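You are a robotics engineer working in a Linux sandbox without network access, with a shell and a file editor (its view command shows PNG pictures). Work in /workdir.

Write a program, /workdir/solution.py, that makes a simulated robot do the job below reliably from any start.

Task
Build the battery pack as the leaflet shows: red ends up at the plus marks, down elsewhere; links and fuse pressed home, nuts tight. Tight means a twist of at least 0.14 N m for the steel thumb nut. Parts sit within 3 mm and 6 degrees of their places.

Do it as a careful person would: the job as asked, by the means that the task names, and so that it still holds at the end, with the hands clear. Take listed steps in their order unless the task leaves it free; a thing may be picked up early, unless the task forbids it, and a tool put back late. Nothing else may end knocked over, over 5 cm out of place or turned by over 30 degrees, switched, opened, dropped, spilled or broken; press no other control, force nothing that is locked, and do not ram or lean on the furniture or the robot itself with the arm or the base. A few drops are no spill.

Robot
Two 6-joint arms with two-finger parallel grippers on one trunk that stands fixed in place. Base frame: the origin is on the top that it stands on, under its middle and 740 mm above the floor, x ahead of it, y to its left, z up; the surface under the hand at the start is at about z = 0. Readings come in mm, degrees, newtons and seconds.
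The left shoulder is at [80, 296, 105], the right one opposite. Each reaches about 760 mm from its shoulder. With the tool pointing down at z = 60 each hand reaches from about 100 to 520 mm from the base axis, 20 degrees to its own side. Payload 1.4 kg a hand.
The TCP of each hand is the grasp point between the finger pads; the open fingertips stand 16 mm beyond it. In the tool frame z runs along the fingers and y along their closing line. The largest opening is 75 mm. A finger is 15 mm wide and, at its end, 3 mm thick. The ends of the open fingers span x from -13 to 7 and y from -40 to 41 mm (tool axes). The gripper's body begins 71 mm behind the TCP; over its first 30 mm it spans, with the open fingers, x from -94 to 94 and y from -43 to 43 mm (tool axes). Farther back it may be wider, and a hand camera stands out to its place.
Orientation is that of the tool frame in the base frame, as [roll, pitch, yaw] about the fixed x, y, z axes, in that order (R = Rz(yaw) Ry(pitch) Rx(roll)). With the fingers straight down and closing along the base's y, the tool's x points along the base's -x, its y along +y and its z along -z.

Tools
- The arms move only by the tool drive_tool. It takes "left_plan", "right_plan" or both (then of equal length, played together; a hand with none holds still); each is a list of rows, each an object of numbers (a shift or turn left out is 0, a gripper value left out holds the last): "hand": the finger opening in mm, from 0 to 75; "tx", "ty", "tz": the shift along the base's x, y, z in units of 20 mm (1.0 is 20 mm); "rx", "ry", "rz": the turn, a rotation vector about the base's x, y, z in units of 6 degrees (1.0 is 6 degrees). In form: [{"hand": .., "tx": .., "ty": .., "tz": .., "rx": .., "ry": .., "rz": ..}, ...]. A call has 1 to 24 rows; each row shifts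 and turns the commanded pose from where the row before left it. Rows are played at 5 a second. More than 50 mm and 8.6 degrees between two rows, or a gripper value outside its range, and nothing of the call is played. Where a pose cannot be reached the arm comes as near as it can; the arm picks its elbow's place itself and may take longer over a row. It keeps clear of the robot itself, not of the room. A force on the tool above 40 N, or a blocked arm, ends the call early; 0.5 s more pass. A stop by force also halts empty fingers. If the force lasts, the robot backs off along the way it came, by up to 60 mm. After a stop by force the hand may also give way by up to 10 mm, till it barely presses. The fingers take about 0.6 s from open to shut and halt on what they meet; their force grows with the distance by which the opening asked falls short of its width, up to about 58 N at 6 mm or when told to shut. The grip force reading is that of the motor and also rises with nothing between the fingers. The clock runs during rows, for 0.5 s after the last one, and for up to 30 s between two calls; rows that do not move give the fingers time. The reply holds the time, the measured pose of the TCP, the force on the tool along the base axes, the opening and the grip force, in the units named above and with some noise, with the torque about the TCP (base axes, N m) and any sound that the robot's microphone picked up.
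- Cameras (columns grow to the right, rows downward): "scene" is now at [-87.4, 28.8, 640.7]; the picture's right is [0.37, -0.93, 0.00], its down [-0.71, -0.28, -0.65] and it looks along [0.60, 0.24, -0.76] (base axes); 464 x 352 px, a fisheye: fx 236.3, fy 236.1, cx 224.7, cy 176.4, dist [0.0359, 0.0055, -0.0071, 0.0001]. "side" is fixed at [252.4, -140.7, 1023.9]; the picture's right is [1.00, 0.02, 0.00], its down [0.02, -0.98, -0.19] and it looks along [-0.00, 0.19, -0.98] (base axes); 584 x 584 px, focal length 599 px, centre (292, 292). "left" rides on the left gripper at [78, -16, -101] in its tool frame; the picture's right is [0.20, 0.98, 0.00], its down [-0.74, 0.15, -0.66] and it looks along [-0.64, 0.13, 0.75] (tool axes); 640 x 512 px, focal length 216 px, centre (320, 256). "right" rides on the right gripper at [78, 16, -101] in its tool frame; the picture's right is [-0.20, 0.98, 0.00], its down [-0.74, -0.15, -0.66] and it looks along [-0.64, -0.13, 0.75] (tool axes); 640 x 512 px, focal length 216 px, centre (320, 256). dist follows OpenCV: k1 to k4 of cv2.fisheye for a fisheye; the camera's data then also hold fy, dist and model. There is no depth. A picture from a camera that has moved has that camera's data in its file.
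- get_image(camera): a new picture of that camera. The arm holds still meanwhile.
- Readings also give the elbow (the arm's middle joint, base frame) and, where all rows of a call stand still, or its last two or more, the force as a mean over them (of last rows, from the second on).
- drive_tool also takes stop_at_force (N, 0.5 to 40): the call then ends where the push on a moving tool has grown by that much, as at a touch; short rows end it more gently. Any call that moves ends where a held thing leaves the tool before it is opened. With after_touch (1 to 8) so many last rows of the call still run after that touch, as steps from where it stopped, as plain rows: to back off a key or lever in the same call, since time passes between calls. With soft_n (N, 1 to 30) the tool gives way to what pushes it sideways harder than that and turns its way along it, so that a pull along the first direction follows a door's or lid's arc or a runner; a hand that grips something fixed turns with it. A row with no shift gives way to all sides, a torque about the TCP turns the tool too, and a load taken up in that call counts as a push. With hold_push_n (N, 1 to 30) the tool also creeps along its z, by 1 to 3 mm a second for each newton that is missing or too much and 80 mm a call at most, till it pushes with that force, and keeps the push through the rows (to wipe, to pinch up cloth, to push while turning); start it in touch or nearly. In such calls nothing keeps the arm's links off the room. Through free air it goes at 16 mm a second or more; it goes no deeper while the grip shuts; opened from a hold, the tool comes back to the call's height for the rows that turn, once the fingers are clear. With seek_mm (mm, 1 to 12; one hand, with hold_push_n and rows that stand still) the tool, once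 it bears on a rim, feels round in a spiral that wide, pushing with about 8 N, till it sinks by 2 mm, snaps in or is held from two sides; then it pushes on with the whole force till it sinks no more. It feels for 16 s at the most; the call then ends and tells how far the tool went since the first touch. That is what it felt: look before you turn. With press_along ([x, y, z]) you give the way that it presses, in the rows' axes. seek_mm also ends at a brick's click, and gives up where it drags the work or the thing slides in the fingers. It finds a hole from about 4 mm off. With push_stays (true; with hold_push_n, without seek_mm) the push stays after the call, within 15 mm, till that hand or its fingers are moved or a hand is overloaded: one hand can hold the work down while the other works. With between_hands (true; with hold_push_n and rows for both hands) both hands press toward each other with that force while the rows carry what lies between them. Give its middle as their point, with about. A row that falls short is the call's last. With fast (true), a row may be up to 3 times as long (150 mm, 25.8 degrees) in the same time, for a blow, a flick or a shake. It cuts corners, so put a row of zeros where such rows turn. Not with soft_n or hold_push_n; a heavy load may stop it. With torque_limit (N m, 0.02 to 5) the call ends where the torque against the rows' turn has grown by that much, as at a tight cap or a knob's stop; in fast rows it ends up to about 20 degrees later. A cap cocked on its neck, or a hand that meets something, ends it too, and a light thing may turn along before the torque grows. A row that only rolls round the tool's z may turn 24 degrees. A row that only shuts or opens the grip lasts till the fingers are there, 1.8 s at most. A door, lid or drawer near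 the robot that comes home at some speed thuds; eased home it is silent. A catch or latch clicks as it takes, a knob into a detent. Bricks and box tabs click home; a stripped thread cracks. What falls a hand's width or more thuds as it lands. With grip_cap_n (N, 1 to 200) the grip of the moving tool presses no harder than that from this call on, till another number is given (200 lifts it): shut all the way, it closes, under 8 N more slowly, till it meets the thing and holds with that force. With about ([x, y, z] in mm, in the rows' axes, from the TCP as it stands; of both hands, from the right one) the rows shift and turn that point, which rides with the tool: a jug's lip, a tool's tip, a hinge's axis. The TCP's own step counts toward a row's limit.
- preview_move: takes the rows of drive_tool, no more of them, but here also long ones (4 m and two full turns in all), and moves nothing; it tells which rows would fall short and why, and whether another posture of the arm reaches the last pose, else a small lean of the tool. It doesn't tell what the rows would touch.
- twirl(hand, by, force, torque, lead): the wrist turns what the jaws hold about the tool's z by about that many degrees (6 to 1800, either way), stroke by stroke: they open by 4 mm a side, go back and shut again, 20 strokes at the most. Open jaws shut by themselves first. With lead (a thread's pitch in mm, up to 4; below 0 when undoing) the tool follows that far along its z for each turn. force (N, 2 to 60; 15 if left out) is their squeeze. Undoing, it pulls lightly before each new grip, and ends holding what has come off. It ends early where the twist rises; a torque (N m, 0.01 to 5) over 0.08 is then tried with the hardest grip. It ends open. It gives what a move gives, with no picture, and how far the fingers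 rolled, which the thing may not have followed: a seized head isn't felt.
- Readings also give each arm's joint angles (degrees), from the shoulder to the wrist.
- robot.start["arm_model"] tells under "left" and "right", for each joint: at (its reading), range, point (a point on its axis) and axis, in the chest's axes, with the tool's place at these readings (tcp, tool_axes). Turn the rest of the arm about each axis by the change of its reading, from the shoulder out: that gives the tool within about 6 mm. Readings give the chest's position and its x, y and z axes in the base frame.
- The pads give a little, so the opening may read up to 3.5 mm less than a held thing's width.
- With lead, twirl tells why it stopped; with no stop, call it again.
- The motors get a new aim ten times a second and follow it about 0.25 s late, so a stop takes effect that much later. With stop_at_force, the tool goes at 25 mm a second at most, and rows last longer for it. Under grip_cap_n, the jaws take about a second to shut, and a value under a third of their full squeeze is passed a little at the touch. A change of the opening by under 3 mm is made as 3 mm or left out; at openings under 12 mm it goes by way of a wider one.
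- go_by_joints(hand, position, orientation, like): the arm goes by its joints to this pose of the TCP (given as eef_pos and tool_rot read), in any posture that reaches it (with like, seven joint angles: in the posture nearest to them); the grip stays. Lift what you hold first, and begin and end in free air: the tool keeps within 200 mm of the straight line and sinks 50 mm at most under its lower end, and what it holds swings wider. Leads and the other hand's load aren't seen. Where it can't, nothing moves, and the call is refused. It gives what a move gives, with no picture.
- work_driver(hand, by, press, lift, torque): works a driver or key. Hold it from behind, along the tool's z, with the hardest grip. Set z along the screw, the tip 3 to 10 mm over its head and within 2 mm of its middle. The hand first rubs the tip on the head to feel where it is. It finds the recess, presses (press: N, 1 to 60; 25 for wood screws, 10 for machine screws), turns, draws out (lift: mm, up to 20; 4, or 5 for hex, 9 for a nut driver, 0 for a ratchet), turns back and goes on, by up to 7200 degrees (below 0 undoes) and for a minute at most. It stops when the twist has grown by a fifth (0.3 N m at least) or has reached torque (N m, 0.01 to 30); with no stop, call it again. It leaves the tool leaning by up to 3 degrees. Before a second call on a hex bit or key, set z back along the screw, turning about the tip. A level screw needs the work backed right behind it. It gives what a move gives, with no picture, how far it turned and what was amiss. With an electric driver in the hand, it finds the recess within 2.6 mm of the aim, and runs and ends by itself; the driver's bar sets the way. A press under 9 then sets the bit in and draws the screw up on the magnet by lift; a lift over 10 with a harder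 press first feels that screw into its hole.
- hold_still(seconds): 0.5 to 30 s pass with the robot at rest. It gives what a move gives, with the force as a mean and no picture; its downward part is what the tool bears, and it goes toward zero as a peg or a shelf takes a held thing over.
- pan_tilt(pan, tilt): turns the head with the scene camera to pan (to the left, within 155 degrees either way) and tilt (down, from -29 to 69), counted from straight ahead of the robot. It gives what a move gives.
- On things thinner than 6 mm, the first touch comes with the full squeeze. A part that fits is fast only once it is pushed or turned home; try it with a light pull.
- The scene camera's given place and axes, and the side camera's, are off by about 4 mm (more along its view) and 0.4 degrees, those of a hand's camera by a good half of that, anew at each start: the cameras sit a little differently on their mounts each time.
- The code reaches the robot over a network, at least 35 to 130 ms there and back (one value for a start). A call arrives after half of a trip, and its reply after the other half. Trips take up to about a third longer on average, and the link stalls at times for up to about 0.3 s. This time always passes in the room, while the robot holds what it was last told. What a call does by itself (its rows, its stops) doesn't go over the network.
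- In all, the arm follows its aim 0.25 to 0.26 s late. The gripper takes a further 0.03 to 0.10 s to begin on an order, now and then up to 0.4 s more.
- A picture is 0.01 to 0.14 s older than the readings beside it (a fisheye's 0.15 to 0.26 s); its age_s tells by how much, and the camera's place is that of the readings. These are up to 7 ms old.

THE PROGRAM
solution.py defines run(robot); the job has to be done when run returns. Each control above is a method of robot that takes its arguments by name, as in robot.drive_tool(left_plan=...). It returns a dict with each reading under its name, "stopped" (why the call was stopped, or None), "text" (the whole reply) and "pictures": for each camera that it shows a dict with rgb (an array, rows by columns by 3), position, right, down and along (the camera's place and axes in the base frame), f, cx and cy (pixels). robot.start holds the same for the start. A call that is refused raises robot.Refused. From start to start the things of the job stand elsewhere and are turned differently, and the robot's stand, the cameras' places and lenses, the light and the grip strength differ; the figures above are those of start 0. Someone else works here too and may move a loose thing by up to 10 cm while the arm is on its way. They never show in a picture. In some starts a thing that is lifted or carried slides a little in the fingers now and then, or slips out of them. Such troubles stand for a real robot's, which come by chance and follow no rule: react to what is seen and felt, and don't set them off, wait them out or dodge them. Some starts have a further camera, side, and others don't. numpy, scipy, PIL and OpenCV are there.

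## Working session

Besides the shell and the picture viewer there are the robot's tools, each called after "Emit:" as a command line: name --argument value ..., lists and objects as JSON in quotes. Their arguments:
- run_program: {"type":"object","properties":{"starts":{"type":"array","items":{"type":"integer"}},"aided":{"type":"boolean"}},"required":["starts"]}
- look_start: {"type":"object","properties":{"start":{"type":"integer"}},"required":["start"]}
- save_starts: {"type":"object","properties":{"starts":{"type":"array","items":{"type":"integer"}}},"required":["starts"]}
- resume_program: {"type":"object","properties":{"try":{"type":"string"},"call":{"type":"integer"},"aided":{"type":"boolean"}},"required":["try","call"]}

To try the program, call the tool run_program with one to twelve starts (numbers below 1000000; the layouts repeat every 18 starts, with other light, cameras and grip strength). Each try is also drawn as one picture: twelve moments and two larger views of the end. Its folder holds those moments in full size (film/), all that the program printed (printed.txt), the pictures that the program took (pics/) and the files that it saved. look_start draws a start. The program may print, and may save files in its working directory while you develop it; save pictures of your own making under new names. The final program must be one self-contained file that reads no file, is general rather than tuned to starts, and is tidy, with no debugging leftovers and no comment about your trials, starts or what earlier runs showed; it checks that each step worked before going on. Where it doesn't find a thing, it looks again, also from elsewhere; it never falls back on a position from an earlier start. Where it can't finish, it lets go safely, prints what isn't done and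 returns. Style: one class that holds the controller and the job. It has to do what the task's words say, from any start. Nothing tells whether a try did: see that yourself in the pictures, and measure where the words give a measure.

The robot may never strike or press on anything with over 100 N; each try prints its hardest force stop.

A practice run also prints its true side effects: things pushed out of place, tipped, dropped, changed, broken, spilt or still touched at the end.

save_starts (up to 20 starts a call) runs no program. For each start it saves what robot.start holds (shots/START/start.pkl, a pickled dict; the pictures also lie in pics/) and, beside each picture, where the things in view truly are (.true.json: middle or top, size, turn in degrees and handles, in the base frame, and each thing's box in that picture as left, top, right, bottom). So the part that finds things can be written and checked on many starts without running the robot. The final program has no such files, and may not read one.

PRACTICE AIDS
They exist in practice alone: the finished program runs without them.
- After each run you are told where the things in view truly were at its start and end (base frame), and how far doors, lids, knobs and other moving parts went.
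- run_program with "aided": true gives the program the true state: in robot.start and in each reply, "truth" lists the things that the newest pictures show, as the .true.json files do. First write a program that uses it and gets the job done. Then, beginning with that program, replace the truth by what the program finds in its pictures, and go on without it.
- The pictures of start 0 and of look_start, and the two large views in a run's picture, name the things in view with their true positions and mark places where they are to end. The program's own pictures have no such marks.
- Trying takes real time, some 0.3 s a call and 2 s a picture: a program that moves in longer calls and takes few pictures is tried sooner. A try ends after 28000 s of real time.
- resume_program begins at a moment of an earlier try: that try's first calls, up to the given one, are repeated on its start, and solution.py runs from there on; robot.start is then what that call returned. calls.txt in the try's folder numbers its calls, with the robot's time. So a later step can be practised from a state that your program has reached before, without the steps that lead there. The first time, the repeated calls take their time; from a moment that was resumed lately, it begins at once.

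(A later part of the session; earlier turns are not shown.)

```bash
cd /workdir && ls && wc -l src/*
```

```text
G.pkl
__pycache__
both.sh
build.py
core.py
dev.py
devlog.py
ex.py
kin.py
old
pics
reg.pkl
runs
shots
solution.py
src
start0
t10.py
t11.py
t12.py
t13.py
t14.py
t15.py
t16.py
t17.py
t18.py
t8.py
t9.py
tails
util.py
v
  254 src/a_geom.py
  114 src/b2_things.py
  147 src/b_model.py
  360 src/c2_find.py
  338 src/c_vision.py
   76 src/d_grips.py
  197 src/e1_motion.py
  159 src/e2_look.py
  109 src/e3_plan.py
 1754 total
```

```bash
cd /workdir && cat src/a_geom.py src/b_model.py
```

```text
"""Builds the battery pack of the leaflet with two arms and their hand cameras.

Lengths are in mm and angles in degrees; a pose is a 4 x 4 matrix. The "world" frame has
its origin on the table under the middle of the pack's base, with y along the pack.
"""
import contextlib
import functools
import heapq
import itertools
from types import SimpleNamespace

import cv2
import numpy as np
from scipy.spatial.transform import Rotation

HANDS = ("left", "right")
OTHER = {"left": "right", "right": "left"}
UP = np.array([0.0, 0.0, 1.0])


# ---------------------------------------------------------------- poses

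def turn(vector):
    """Rotation matrix of a rotation vector in degrees."""
    return cv2.Rodrigues(np.radians(np.asarray(vector, float)))[0]


def angles(rotation):
    """Rotation vector, in degrees, of a rotation matrix."""
    return Rotation.from_matrix(rotation).as_rotvec(degrees=True)


def pose(at=(0, 0, 0), rotation=np.eye(3)):
    result = np.eye(4)
    result[:3, :3], result[:3, 3] = rotation, at
    return result


def spin(x=0.0, y=0.0, z=0.0):
    return pose(rotation=turn([x, y, z]))


def shift(x=0.0, y=0.0, z=0.0):
    return pose((x, y, z))


inverse = np.linalg.inv


def apply(frame, points):
    """Points carried by a pose, or by each of a stack of poses."""
    offset = frame[:3, 3] if frame.ndim == 2 else frame[:, None, :3, 3]
    return np.asarray(points, float) @ np.swapaxes(frame[..., :3, :3], -1, -2) + offset


def unit(vectors):
    vectors = np.asarray(vectors, float)
    return vectors / np.maximum(np.linalg.norm(vectors, axis=-1, keepdims=True), 1e-9)


def axes(z, x):
    """Rotation with this z axis and an x axis as near to x as can be."""
    z = unit(z)
    x = unit(np.asarray(x, float) - z * np.dot(x, z))
    return np.column_stack([x, np.cross(z, x), z])


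def twist(frame):
    """Shift and rotation vector of a pose, as six numbers."""
    return np.concatenate([frame[..., :3, 3], angles(frame[..., :3, :3])], -1)


def untwist(six):
    """The pose of a twist, or of each of a stack of twists."""
    return pose(six[:3], turn(six[3:])) if np.ndim(six) == 1 else np.array([untwist(row) for row in six])


def apart(first, second):
    """Distance and angle between two poses."""
    step = twist(inverse(first) @ second)
    return np.linalg.norm(step[:3]), np.linalg.norm(step[3:])


def between(first, second, share):
    rotation = turn(share * angles(second[:3, :3] @ first[:3, :3].T)) @ first[:3, :3]
    return pose(first[:3, 3] + share * (second[:3, 3] - first[:3, 3]), rotation)


def moved(frame, step):
    """The pose shifted by a step given in the outer frame."""
    return pose(step) @ frame


def carry_cover(cover, frame):
    """The covariance of a twist, restated for a frame that rides at this pose."""
    back, lever = frame[:3, :3].T, np.radians(np.cross(np.eye(3), frame[:3, 3])).T
    slopes = np.block([[back, back @ lever], [0 * back, back]])
    return slopes @ cover @ slopes.T


def doubt(*spreads):
    """Covariance from standard deviations: one for the shifts and one for the turns, or all six."""
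    return np.diag(np.square(np.repeat(spreads, 6 // len(spreads)), dtype=float))


def least_by(keys, values, count):
    """For each key below count, the least of its values."""
    least = np.full(count, np.inf)
    np.minimum.at(least, keys, values)
    return least


def cheapest(start, onward, patience):
    """Best-first search that tests a step only when its turn has come.

    onward(state) yields (cost, least cost still to come, key, test); the test returns the next
    state or None. A state with the key None is a goal. The result is (cost, states) or None.
    """
    heap, reached, order = [(0.0, 0, 0.0, "start", lambda: start, [])], set(), itertools.count(1)
    while heap and patience > 0:
        _, _, spent, key, test, trail = heapq.heappop(heap)
        if key in reached:
            continue
        patience -= 1
        state = test()
        if state is None:
            continue
        if key is None:
            return spent, trail[1:] + [state]
        reached.add(key)
        for cost, rest, step_key, step_test in onward(state):
            heapq.heappush(heap, (spent + cost + rest, next(order), spent + cost, step_key, step_test, trail + [state]))
    return None


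# ---------------------------------------------------------------- arm kinematics

UPPER_ARM, FOREARM, FOREARM_BEND, WRIST = 264.0, 252.2, 13.76, 73.9
WRIST_TO_TCP = np.array([43.6, 0.0, 167.0])
ARM_FOOT = {"left": np.array([60.0, 300.0, 105.0]), "right": np.array([60.0, -300.0, 105.0])}
MIRROR = {"left": -1, "right": 1}
JOINT_LOW = np.array([-110.0, -85, 8, -87, 14, -116])
JOINT_HIGH = np.array([110.0, 112, 168, 87, 166, 116])
JOINT_MIDDLE = np.array([20.0, 30, 80, 50, 90, 0])
PARKED = np.array([-22.0, -32, 116, 66, 90, 0])


def about(axis, degrees):
    """Rotation matrices about one coordinate axis, for an array of angles."""
    c, s = np.cos(np.radians(degrees)), np.sin(np.radians(degrees))
    result = np.zeros(np.shape(degrees) + (3, 3))
    i, j = (axis + 1) % 3, (axis + 2) % 3
    result[..., axis, axis] = 1
    result[..., i, i], result[..., j, j], result[..., j, i], result[..., i, j] = c, c, s, -s
    return result


def chain(hand, q):
    """Tool pose, joint centres and joint axes for joint angles q (..., 6)."""
    q, side = np.asarray(q, float), MIRROR[hand]
    swing = about(2, side * q[..., 0])
    shoulder = ARM_FOOT[hand] + 20 * swing[..., 0]
    elbow = shoulder + UPPER_ARM * (swing @ about(1, q[..., 1]))[..., 2]
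    fore = swing @ about(1, q[..., 1] + q[..., 2] - FOREARM_BEND)
    knuckle = elbow + FOREARM * fore[..., 2]
    pitched = swing @ about(1, q[..., 1] + q[..., 2] + q[..., 3])
    wrist = knuckle + WRIST * pitched[..., 2]
    rotation = pitched @ about(0, side * (q[..., 4] - 90)) @ about(2, side * q[..., 5])
    tool = np.zeros(q.shape[:-1] + (4, 4))
    tool[..., :3, :3], tool[..., :3, 3], tool[..., 3, 3] = rotation, wrist + rotation @ WRIST_TO_TCP, 1
    centres = np.stack([0 * wrist + ARM_FOOT[hand], shoulder, elbow, knuckle, wrist, wrist], -2)
    lines = np.stack([side * swing[..., 2], swing[..., 1], swing[..., 1], swing[..., 1],
                      side * pitched[..., 0], side * rotation[..., 2]], -2)
    return tool, centres, lines


def joints_for(hand, tool):
    """Joint angles (..., 6) for tool poses, elbow up; NaN where the arm is too short."""
    side, rotation = MIRROR[hand], tool[..., :3, :3]
    wrist = tool[..., :3, 3] - rotation @ WRIST_TO_TCP - ARM_FOOT[hand]
    swing = np.degrees(np.arctan2(wrist[..., 1], wrist[..., 0]))
    local = about(2, -swing) @ rotation
    lean = -np.degrees(np.arcsin(np.clip(local[..., 1, 2], -1, 1)))
    pitch = np.degrees(np.arctan2(local[..., 0, 2], local[..., 2, 2])) % 360
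    rest = about(0, -lean) @ about(1, -pitch) @ local
    roll = np.degrees(np.arctan2(rest[..., 1, 0], rest[..., 0, 0]))
    out = np.hypot(wrist[..., 0], wrist[..., 1]) - 20 - WRIST * np.sin(np.radians(pitch))
    rise = wrist[..., 2] - WRIST * np.cos(np.radians(pitch))
    cosine = (out ** 2 + rise ** 2 - UPPER_ARM ** 2 - FOREARM ** 2) / (2 * UPPER_ARM * FOREARM)
    bend = np.arccos(np.where(np.abs(cosine) <= 1, cosine, np.nan))
    lift = np.degrees(np.arctan2(out, rise)
                      - np.arctan2(FOREARM * np.sin(bend), UPPER_ARM + FOREARM * np.cos(bend)))
    elbow = np.degrees(bend) + FOREARM_BEND
    return np.stack([side * swing, lift, elbow, pitch - lift - elbow, 90 + side * lean, side * roll], -1)


def joint_room(q):
    """Degrees that are left to the nearest joint limit; negative where there is no posture."""
    return np.nan_to_num(np.minimum(q - JOINT_LOW, JOINT_HIGH - q).min(-1), nan=-99.0)


# How the true arm departs from its readings. Each joint has an offset, a scale error and a sag
# under the hand's weight; the foot is shifted and tilted; the tool sits a little askew.
FLAW_SPREAD = np.array([3.0] * 6 + [0.7] * 6 + [0.3, 0.3, 0.3, 0.5, 0.5, 0.3]
                       + [7, 7, 5, 1.3, 1.3, 0.3] + [1.5, 1.5, 1.5, 0.3, 0.3, 0.3])


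def flaw_terms(hand, q):
    """What the offset, the scale error and the sag of each joint are multiplied by."""
    tool, centres, lines = chain(hand, q)
    weight = (tool @ [-35.0, 0, -100, 1])[..., None, :3]
    return np.stack([1 + 0 * q, (q - JOINT_MIDDLE) / 57, np.cross(lines, weight - centres)[..., 2] / 100], -2)


def joint_flaws(hand, q, flaws):
    return (flaw_terms(hand, q) * flaws[:18].reshape(3, 6)).sum(-2)


def foot_flaw(hand, flaws):
    return pose(ARM_FOOT[hand]) @ untwist(flaws[18:24]) @ pose(-ARM_FOOT[hand])


def flawed_chain(hand, q, flaws):
    """Like chain, but where the arm truly is when it reads q."""
    tool, centres, lines = chain(hand, q + joint_flaws(hand, q, flaws))
    foot = foot_flaw(hand, flaws)
    return foot @ tool @ untwist(flaws[24:]), apply(foot, centres), lines @ foot[:3, :3].T


def flaw_slopes(hand, q, flaws):
    """True tool poses for postures (n, 6), and their twists per unit of each flaw."""
    tool, centres, lines = flawed_chain(hand, q, flaws)
    at, rotation, every = tool[:, None, :3, 3], tool[:, :3, :3], np.tile(np.eye(3), (len(q), 1, 1))

    def swung(ways, pivots):
        return np.concatenate([np.radians(np.cross(ways, at - pivots)) @ rotation, ways @ rotation], -1)

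    joints = (flaw_terms(hand, q)[..., None] * swung(lines, centres)[:, None]).reshape(len(q), 18, 6)
    slopes = [joints, np.concatenate([rotation, 0 * rotation], -1), swung(every, ARM_FOOT[hand]),
              np.tile(np.eye(6), (len(q), 1, 1))]
    return tool, np.concatenate(slopes, 1).transpose(0, 2, 1)


def fit_flaws(hand, sightings, flaws):
    """The flaws that best explain sightings (posture, true tool pose, weight), and their covariance."""
    q, seen, weights = (np.array(column) for column in zip(*sightings))
    for _ in range(3):
        tool, slopes = flaw_slopes(hand, q, flaws)
        miss = twist(inverse(tool) @ seen)
        trust = weights / (1 + np.einsum("ni,nij,nj->n", miss, weights, miss) / 60)[:, None, None] ** 0.5
        weighted = (trust @ slopes).reshape(-1, len(flaws)).T
        known = np.diag(FLAW_SPREAD ** -2) + weighted @ slopes.reshape(-1, len(flaws))
        flaws = flaws + np.linalg.solve(known, weighted @ miss.ravel() - flaws / FLAW_SPREAD ** 2)
    return flaws, inverse(known)


# ---------------------------------------------------------------- shapes of things

PAINT = {"mat": (62, 95, 128), "plate": (125, 128, 126), "black": (24, 23, 22), "pit": (10, 9, 9),
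         "shade": (52, 54, 50), "white": (222, 218, 204), "mark": (205, 200, 200), "rail": (180, 174, 165),
         "red": (185, 38, 30), "cell": (45, 128, 168), "orange": (205, 98, 24), "green": (10, 90, 42),
         "yellow": (195, 165, 20), "fuse": (22, 88, 195), "steel": (170, 166, 155), "fins": (85, 82, 84),
         "hand": (30, 29, 28), "paper": (205, 198, 185)}
PALETTE = np.array(list(PAINT.values()), float)
CODE = {name: k for k, name in enumerate(PAINT)}


def box(x, y, z, paint, corner=0.0, edges=True):
    """A block; each of x, y, z is a range, or one number for a range about zero."""
    spans = np.array([(-s, s) if np.isscalar(s) else s for s in (x, y, z)], float)
    return SimpleNamespace(low=spans[:, 0], high=spans[:, 1], round=False, paint=paint,
                           corner=corner, edges=edges)


def rod(x, y, radius, z, paint, edges=True):
    solid = box((x - radius, x + radius), (y - radius, y + radius), z, paint, edges=edges)
    solid.round = True
    return solid


def spot(x, y, radius, z, paint):
    """A round mark or hole on a top face."""
    return rod(x, y, radius, (z, z + 0.02), paint)


def patch(x, y, z, paint):
    """A square mark or slot on a top face."""
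    return box(x, y, (z, z + 0.02), paint)


def outline(solid, step):
    """Points on the edges of a solid and the edges' directions there."""
    low, high = solid.low, solid.high
    flat = high[2] - low[2] < 0.1
    points, along = [], []
    if solid.round:
        radius = (high[0] - low[0]) / 2
        a = np.linspace(0, 2 * np.pi, max(12, int(2 * np.pi * radius / step)), endpoint=False)
        for z in (high[2],) if flat else (low[2], high[2]):
            points.append(np.c_[low[0] + radius * (1 + np.cos(a)), low[1] + radius * (1 + np.sin(a)), 0 * a + z])
            along.append(np.c_[-np.sin(a), np.cos(a), 0 * a])
        return np.vstack(points), np.vstack(along)
    for axis in range(2 if flat or solid.corner > 1 else 3):
        trim = solid.corner + 0.8
        length = high[axis] - low[axis] - 2 * trim
        if length < 0:
            continue
        count = int(length / max(step, length / 45)) + 1
        i, j = (axis + 1) % 3, (axis + 2) % 3
        for u, v in itertools.product((low[i], high[i]), (low[j], high[j])):
            line = np.zeros((count, 3))
            line[:, axis], line[:, i], line[:, j] = low[axis] + trim + length * (np.arange(count) + 0.5) / count, u, v
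            if not flat or line[0, 2] == high[2]:
                points.append(line)
                along.append(np.tile(np.eye(3)[axis], (count, 1)))
    return np.vstack(points + [np.zeros((0, 3))]), np.vstack(along + [np.zeros((0, 3))])


def shape(solids, step=2.0):
    """Solids packed into arrays, with the points of their edges."""
    low, high = np.array([s.low for s in solids]), np.array([s.high for s in solids])
    drawn = [(k, *outline(s, step)) for k, s in enumerate(solids) if s.edges]
    drawn.append((0, np.zeros((0, 3)), np.zeros((0, 3))))
    return SimpleNamespace(
        solids=solids, low=low, high=high, step=step, round=np.array([s.round for s in solids]),
        paint=np.array([CODE[s.paint] for s in solids]), bulky=high[:, 2] - low[:, 2] > 0.1,
        least=low.min(0), most=high.max(0), owner=np.concatenate([np.full(len(p), k) for k, p, _ in drawn]),
        points=np.vstack([p for _, p, _ in drawn]), along=np.vstack([a for _, _, a in drawn]))


def distance_to(form, points):
    """Signed distance from points, in the shape's frame, to the shape."""
    low, high, is_round = form.low[form.bulky], form.high[form.bulky], form.round[form.bulky]
    offset = np.abs(points[:, None] - (low + high) / 2)
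    gap = offset - (high - low) / 2
    if is_round.any():
        gap[:, is_round, 0] = np.hypot(offset[:, is_round, 0], offset[:, is_round, 1]) - (high - low)[is_round, 0] / 2
        gap[:, is_round, 1] = -1e3
    outside = np.maximum(gap, 0)
    return (np.sqrt(np.einsum("ijk,ijk->ij", outside, outside)) + np.minimum(gap.max(2), 0)).min(1)


def trace(bodies, origin, rays):
    """First hit of each ray among (shape, pose) bodies: its range, paint and body."""
    reach, paint, which = np.full(len(rays), 1e5), np.zeros(len(rays), int), np.full(len(rays), -1)
    for number, (form, frame) in enumerate(bodies):
        start = (origin - frame[:3, 3]) @ frame[:3, :3]
        way = rays @ frame[:3, :3] + 1e-12
        a, b = (form.least - start) / way, (form.most - start) / way
        enter, leave = np.minimum(a, b).max(1), np.maximum(a, b).min(1)
        near = np.flatnonzero((enter <= leave) & (leave > 0) & (enter < reach))
        if not len(near):
            continue
        way = way[near]
        spans = []
        for axis in range(3):
            a = (form.low[:, axis] - start[axis]) / way[:, axis, None]
            b = (form.high[:, axis] - start[axis]) / way[:, axis, None]
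            spans.append((np.minimum(a, b), np.maximum(a, b)))
        enter, leave = np.maximum(spans[0][0], spans[1][0]), np.minimum(spans[0][1], spans[1][1])
        if form.round.any():
            low, high = form.low[form.round, :2], form.high[form.round, :2]
            centre, flat = (low + high) / 2 - start[:2], (way[:, :2] ** 2).sum(1)[:, None]
            middle = way[:, :2] @ centre.T / flat
            half = middle ** 2 - ((centre ** 2).sum(1) - (high - low)[:, 0] ** 2 / 4) / flat
            half = np.where(half > 0, np.sqrt(np.abs(half)), -1.0)
            enter[:, form.round], leave[:, form.round] = middle - half, middle + half
        enter, leave = np.maximum(enter, spans[2][0]), np.minimum(leave, spans[2][1])
        enter[(enter > leave) | (enter < 1)] = 1e6
        first = enter.argmin(1)
        hit = enter[np.arange(len(near)), first]
        closer = hit < reach[near]
        near = near[closer]
        reach[near], paint[near], which[near] = hit[closer], form.paint[first[closer]], number
    return reach, paint, which


def clearance(centres, radii, bodies, far=16.0):
    """Least gap between each set of balls (sets, balls, 3) and the bodies; far at the most."""
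    gaps = np.full(len(centres), far)
    low, high = centres - (radii[:, None] + far), centres + (radii[:, None] + far)
    set_low, set_high = low.min(1), high.max(1)
    for form, frame in bodies:
        middle = apply(frame, (form.least + form.most) / 2)
        half = np.abs(frame[:3, :3]) @ (form.most - form.least) / 2
        sets = np.flatnonzero(((set_low < middle + half) & (set_high > middle - half)).all(1) & (gaps > -20))
        if len(sets):
            row, ball = np.nonzero(((low[sets] < middle + half) & (high[sets] > middle - half)).all(2))
            local = (centres[sets[row], ball] - frame[:3, 3]) @ frame[:3, :3]
            np.minimum.at(gaps, sets[row], distance_to(form, local) - radii[ball])
    return gaps


def ball_gaps(centres, radii, others, other_radii):
    """Least gap between each set of balls (sets, balls, 3) and one other set."""
    gaps = np.empty(len(centres))
    for k, balls in enumerate(centres):
        squares = (balls ** 2).sum(1)[:, None] + (others ** 2).sum(1) - 2 * balls @ others.T
        gaps[k] = (np.sqrt(np.abs(squares)) - radii[:, None] - other_radii).min()
    return gaps
```

```bash
cd /workdir && cat src/b2_things.py src/d_grips.py
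```

```text
# ---------------------------------------------------------------- the workplace and the parts

SEATS = [(x, y) for x in (18, -18) for y in (42, 14, -14, -42)]
ROWS, STUDS = (42, 14, -14, -42), (72, -72)
PLATE_TOP, BASE_TOP, SEAT_FLOOR, SHOULDER, STUD_TOP = 10.0, 27.0, 16.0, 73.0, 104.5
MARK_X, FUSE_Y = 34.5, -38.0
PLUS_LAYOUT = [(x > 0) == (y in (14, -42)) for x, y in SEATS]


def base_shape(plus):
    """The pack's base in its fixture, with a red or white mark beside each seat."""
    return shape(
        [box(42, 85, (PLATE_TOP, BASE_TOP), "black", 5)] + [spot(x, y, 9.4, BASE_TOP, "pit") for x, y in SEATS]
        + [spot(np.sign(x) * MARK_X, y, 5.4, BASE_TOP, "red" if red else "mark") for (x, y), red in zip(SEATS, plus)]
        + [box(sorted((s * 43.2, s * 50.6)), 50.6, (PLATE_TOP, 20), "rail", 1) for s in (-1, 1)]
        + [box(24.8, sorted((s * 86.1, s * 93.6)), (PLATE_TOP, 20), "rail", 1) for s in (-1, 1)], 3)


FIXTURE = [
    shape([box((-129.6, 109.4), 269.5, (6.9, 9.9), "plate", 6), box((-129, 109), 269, (0, 7), "shade", edges=False)], 5),
    shape([box((-102.1, 82.1), (162.8, 247.2), (PLATE_TOP, 22), "black", 4)], 4),
    shape([box((-93, -71), (y - 7, y + 7), (PLATE_TOP, 18), "black", 1) for y in (-130, -168, -206, -244)]
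          + [box((-2, 10), (-245, -219), (PLATE_TOP, 18), "black", 1)], 2.5)]
FITTINGS = [
    shape([solid for y in STUDS for solid in (rod(0, y, 5.2, (BASE_TOP, SHOULDER), "steel", False),
                                              rod(0, y, 2.5, (SHOULDER, STUD_TOP), "steel", False))]),
    shape([rod(x, y, 2, (PLATE_TOP, 16), "steel", False) for x in (24, -20) for y in (-136, -176)]),
    shape([box(x, (y - 2.8, y + 2.8), (PLATE_TOP, 17.9), "black", edges=False)
           for x in ((63.5, 96.5), (-116, -68)) for y in (-49.2, 49.2)])]
TABLE = shape([box((-400, 400), (-900, 595), (-30, 0), "mat", edges=False)])
ROOM = [shape([box((52, 420), (268, 600), (335, 520), "paper", edges=False)]),
        shape([box((390, 420), 900, (0, 900), "paper", edges=False)]),
        shape([box((-90, 60), (-565, -372), (0, 35), "yellow", edges=False)]),
        shape([box((-330, 400), (-900, -610), (0, 70), "green", edges=False)])]
LEAFLET = shape([box((0, 6), 215, (0, 320), "paper", edges=False)])
STAND = shape([rod(0, 0, 52, (0, 30), "hand", False), rod(0, 0, 34, (30, 700), "hand", False)]
              + [box((24, 96), (y - 105, y + 105), (0, 22), "hand", edges=False) for y in (-300, 300)]
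              + [rod(60, y, 42, (22, 90), "hand", False) for y in (-300, 300)])

SHAPES = {
    "cell": shape([rod(0, 0, 9, (0, 56), "cell"), rod(0, 0, 9, (56, 63.5), "red"),
                   rod(0, 0, 4, (63.5, 65), "steel", False)], 2),
    "holder": shape([box(29.9, 82, (0.2, 8), "white", 3)] + [spot(x, y, 9.5, 8, "shade") for x, y in SEATS]
                    + [spot(0, y, 2.9, 8, "shade") for y in STUDS]
                    + [patch(5.2, (y - 3.2, y + 3.2), 8, "shade") for y in ROWS], 2.5),
    "link": shape([box(23.6, 6.2, (0.3, 9.7), "orange", 0.5), box(4.8, 2.9, (-7.9, 0.4), "orange")], 1.5),
    "spacer": shape([rod(0, 0, 5.5, (0, 14), "black")], 1.2),
    "board": shape([box(20, 82, (0, 1.6), "green", 1), box(4, (FUSE_Y - 10, FUSE_Y + 10), (1.6, 9.6), "black"),
                    box((-1.5, 13.7), (41.6, 50.6), (1.6, 10.3), "yellow"),
                    box(12.6, 14.6, (1.6, 13.6), "fins", edges=False)], 2),
    "nut": shape([rod(0, 0, 9.4, (5, 14), "steel"), rod(0, 0, 6, (0, 5), "steel"), spot(0, 0, 2.3, 14, "black")], 1.2),
    "fuse": shape([box(9.2, 2.7, (0, 11.1), "fuse"), box(2.3, 2.15, (-7.2, 0), "fuse"),
                   box(8.2, 0.5, (-7, 0), "steel", edges=False)], 1)}
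# How a kind goes into its place: from what height it comes straight down, at what height above its
# place it meets the rim, and the push that seats it.
FITS = {kind: SimpleNamespace(rise=rise, entry=entry, push=push) for kind, rise, entry, push in (
    ("cell", 72, 11, 25), ("holder", 40, 31.5, 25), ("link", 28, 8, 30), ("spacer", 32, 23.5, 12),
    ("board", 24, 9.5, 12), ("nut", 24, 8, 6), ("fuse", 24, 7.2, 30))}
NEEDED = {"cell": 8, "holder": 1, "link": 4, "spacer": 2, "board": 1, "nut": 2, "fuse": 1}


# ---------------------------------------------------------------- the gripper

TIP, FINGER_FRONT, OPEN = 16.0, 7.0, 74.0


def finger_back(z):
    return np.interp(z, [-58, -50, -36, -18, -5, 8, 13, 16], [-94, -75, -52, -34, -22.5, -10.8, -7, -3])


def finger_thickness(z):
    return np.interp(z, [-55, -30, -12, 16], [22, 15, 7.6, 2.8])


@functools.lru_cache(maxsize=None)
def gripper_shape(width):
    """The gripper as a camera sees it, a little oversize."""
    solids = [box((-94, 8), 45, (-100, -64), "hand", edges=False), rod(-44, 0, 31, (-200, -100), "hand", False)]
    levels = [-64, -52, -40, -29, -19, -10, -3, 3, 8, 12, 16.5]
    for low, high in zip(levels, levels[1:]):
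        for side in (-1, 1):
            span = sorted((side * (width / 2 + 0.2), side * (width / 2 + finger_thickness(low) + 0.5)))
            solids.append(box((finger_back(low), FINGER_FRONT + 0.5), span, (low, high), "hand", edges=False))
    return shape(solids)


@functools.lru_cache(maxsize=None)
def gripper_balls(hand, width):
    """Balls that fill the gripper and its camera: centres in the tool frame, and radii."""
    balls, z = [], TIP - 1.6
    while z > -62:
        radius = finger_thickness(z) / 2
        back, front = finger_back(z) + 1.2 * radius, FINGER_FRONT - radius
        for x in np.linspace(back, front, int((front - back) / (1.7 * radius)) + 2):
            balls += [(x, side * (width / 2 + radius), z, radius + 0.04 * (TIP - 2 - z)) for side in (-1, 1)]
        z -= 1.6 * radius
    balls += [(x, y, -82, 23) for x in (-78, -54, -31, -8) for y in (-29, 0, 29)]
    balls += [(-44, 0, z, 36) for z in (-115, -145, -175)] + [(x, 0, -120, 15) for x in (0, 22, 44, 66)]
    balls.append((90, 16 * MIRROR[hand], -115, 26))
    balls = np.array(balls)
    return balls[:, :3], balls[:, 3]


ARM_RADII = np.array([42.0] * 6 + [46] + [36] * 5 + [42, 38, 38, 36, 36])


def arm_balls(centres, lines):
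    """Centres of balls along the links of an arm; see ARM_RADII."""
    shoulder, elbow, knuckle, wrist = (centres[..., k, None, :] for k in (1, 2, 3, 4))
    shares, motor = np.arange(6)[:, None] / 6, 38 * lines[..., 4, None, :]
    return np.concatenate([shoulder + shares * (elbow - shoulder), elbow + shares * (knuckle - elbow),
                           knuckle, (knuckle + wrist) / 2, wrist, wrist + motor, wrist - motor], -2)


# ---------------------------------------------------------------- ways to hold parts and to put them down

# Each hold: the axis along which the fingers close, the middle and half size of the zone that they
# pinch, and how much it is disliked.
HOLDS = {"cell": [((0, 1, 0), (0, 0, z), (3, 9, 9.5), cost) for z, cost in ((10, 0), (32, 0.2), (53, 0))],
         "holder": [((1, 0, 0), (0, 0, 4), (30, 8, 4), 0)],
         "link": [((1, 0, 0), (0, 0, 5), (23.8, 6, 4.7), 0), ((0, 1, 0), (0, 0, 5), (6, 6.4, 4.7), 0)]
         + [((0, 0, side), (15, 0, 5), (6, 6, 5), 0.6) for side in (-1, 1)],
         "spacer": [((0, 1, 0), (0, 0, 9), (2.5, 5.5, 5), 0)],
         "board": [((1, 0, 0), (0, 0, 8), (12.6, 8, 5), 0), ((0, 1, 0), (0, 0, 8), (8, 14.6, 5), 1)],
         "nut": [((0, 1, 0), (0, 0, 9.5), (3, 9.5, 4.5), 0)],
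         "fuse": [((1, 0, 0), (0, 0, 6), (9.3, 2.7, 5), 0), ((0, 1, 0), (0, 0, 6), (6, 2.7, 5), 0)]
         + [((0, 0, side), (0, 0, 2), (5, 2.2, 9.2), 1) for side in (-1, 1)]}
LOWEST_TIP = {"board": 4.0, "spacer": 3.5, "nut": 4.0}
RELAY_RESTS = {"cell": [SIDEWAYS, UPRIGHT], "link": [SIDEWAYS], "fuse": [SIDEWAYS]}
PAD = np.array([(x, 0, z) for z in np.arange(-9.5, TIP) for x in np.arange(5.5, finger_back(z), -1)])
PAD_MIDDLE = np.array([0.0, 0.0, 6.0])
PICK_GAP, RELEASE_GAP, HOVER, RELAY_COST = 9.0, 6.0, 32.0, 3.0


@functools.lru_cache(maxsize=None)
def symmetries(kind):
    turns = [spin(z=angle) for angle in range(0, 360, 15 if SHAPES[kind].round.all() else 180 + 180 * (kind == "board"))]
    return np.array(turns + [shift(z=14) @ UPSIDE_DOWN @ each for each in turns if kind == "spacer"])


@functools.lru_cache(maxsize=None)
def grips(kind):
    """The ways to grip a kind: the tool's pose in the part's frame, the width and a cost."""
    form, found = SHAPES[kind], []
    balls, radii = gripper_balls("left", 0)
    tips = balls[:, 2] > -25
    for (closing, middle, half, cost), angle in itertools.product(HOLDS[kind], range(0, 360, 10)):
        across = np.abs(closing) < 1
        for side in (1, -1) if kind == "board" else (1,):
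            way = turn(np.multiply(closing, angle)) @ (-UP if across[2] else np.eye(3)[1])
            rotation = axes(way, np.cross(np.multiply(closing, side), way))
            at = middle - rotation @ PAD_MIDDLE
            for down in np.vstack([np.eye(3)[across], -np.eye(3)[across]]):
                floor = -LOWEST_TIP.get(kind, 1.3) if down[2] < 0 else (form.points @ down).max() - 1.3
                if down @ way > 0.45:
                    at = at - down * max(0, ((at + balls[tips] @ rotation.T) @ down + radii[tips]).max() - floor)
            tool, width = pose(at, rotation), 2 * abs(np.dot(closing, half))
            share = (np.abs(apply(tool, PAD) - middle) <= half).all(1).sum() / np.prod(2 * np.array(half)[across])
            jaws, sizes = gripper_balls("left", round(width + RELEASE_GAP))
            if share > 0.3 and clearance(apply(tool, jaws)[None], sizes, [(form, np.eye(4))])[0] > 0:
                found.append(SimpleNamespace(tool=tool, width=width, cost=cost + 0.5 / share, middle=np.array(middle, float)))
    return found


def squared_up(kind, frame):
    """A round part's pose, rolled about its own axis so that its x axis is level."""
    if not SHAPES[kind].round.all():
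        return frame
    return pose(frame[:3, 3], axes(frame[:3, 2], np.cross(UP, frame[:3, 2]) if abs(frame[2, 2]) < 0.99 else (1, 0, 0)))


@functools.lru_cache(maxsize=None)
def relay_poses(kind):
    """Poses, on the plate or on the mat, in which a part may be put down in order to grip it anew."""
    form, frames, plate = SHAPES[kind], [], FIXTURE[0]
    fixed = [(other, np.eye(4)) for other in [base_shape(PLUS_LAYOUT)] + FIXTURE[1:] + FITTINGS]
    for rest in RELAY_RESTS.get(kind, [UPRIGHT]):
        for heading in [0] if form.round.all() and rest is UPRIGHT else range(0, 360, 20):
            frame = spin(z=heading) @ rest @ pose(-middle_of(form))
            frames += [pose(spot) @ moved(frame, (0, 0, -apply(frame, form.points)[:, 2].min()))
                       for spot in grid((165, 12), (330, 23), 0) - (75, 0, 0)]
    frames = np.array(frames)
    points = apply(frames, form.points[::len(form.points) // 40])
    off = (np.abs(points - middle_of(plate)) - (plate.most - plate.least) / 2)[..., :2].max(2)
    on_plate = off.max(1) < -10
    frames[on_plate, 2, 3] += PLATE_TOP
    points[on_plate, :, 2] += PLATE_TOP
    return frames[(on_plate | (off.min(1) > 14)) & (clearance(points, np.zeros(points.shape[1]), fixed) > 12)]
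```

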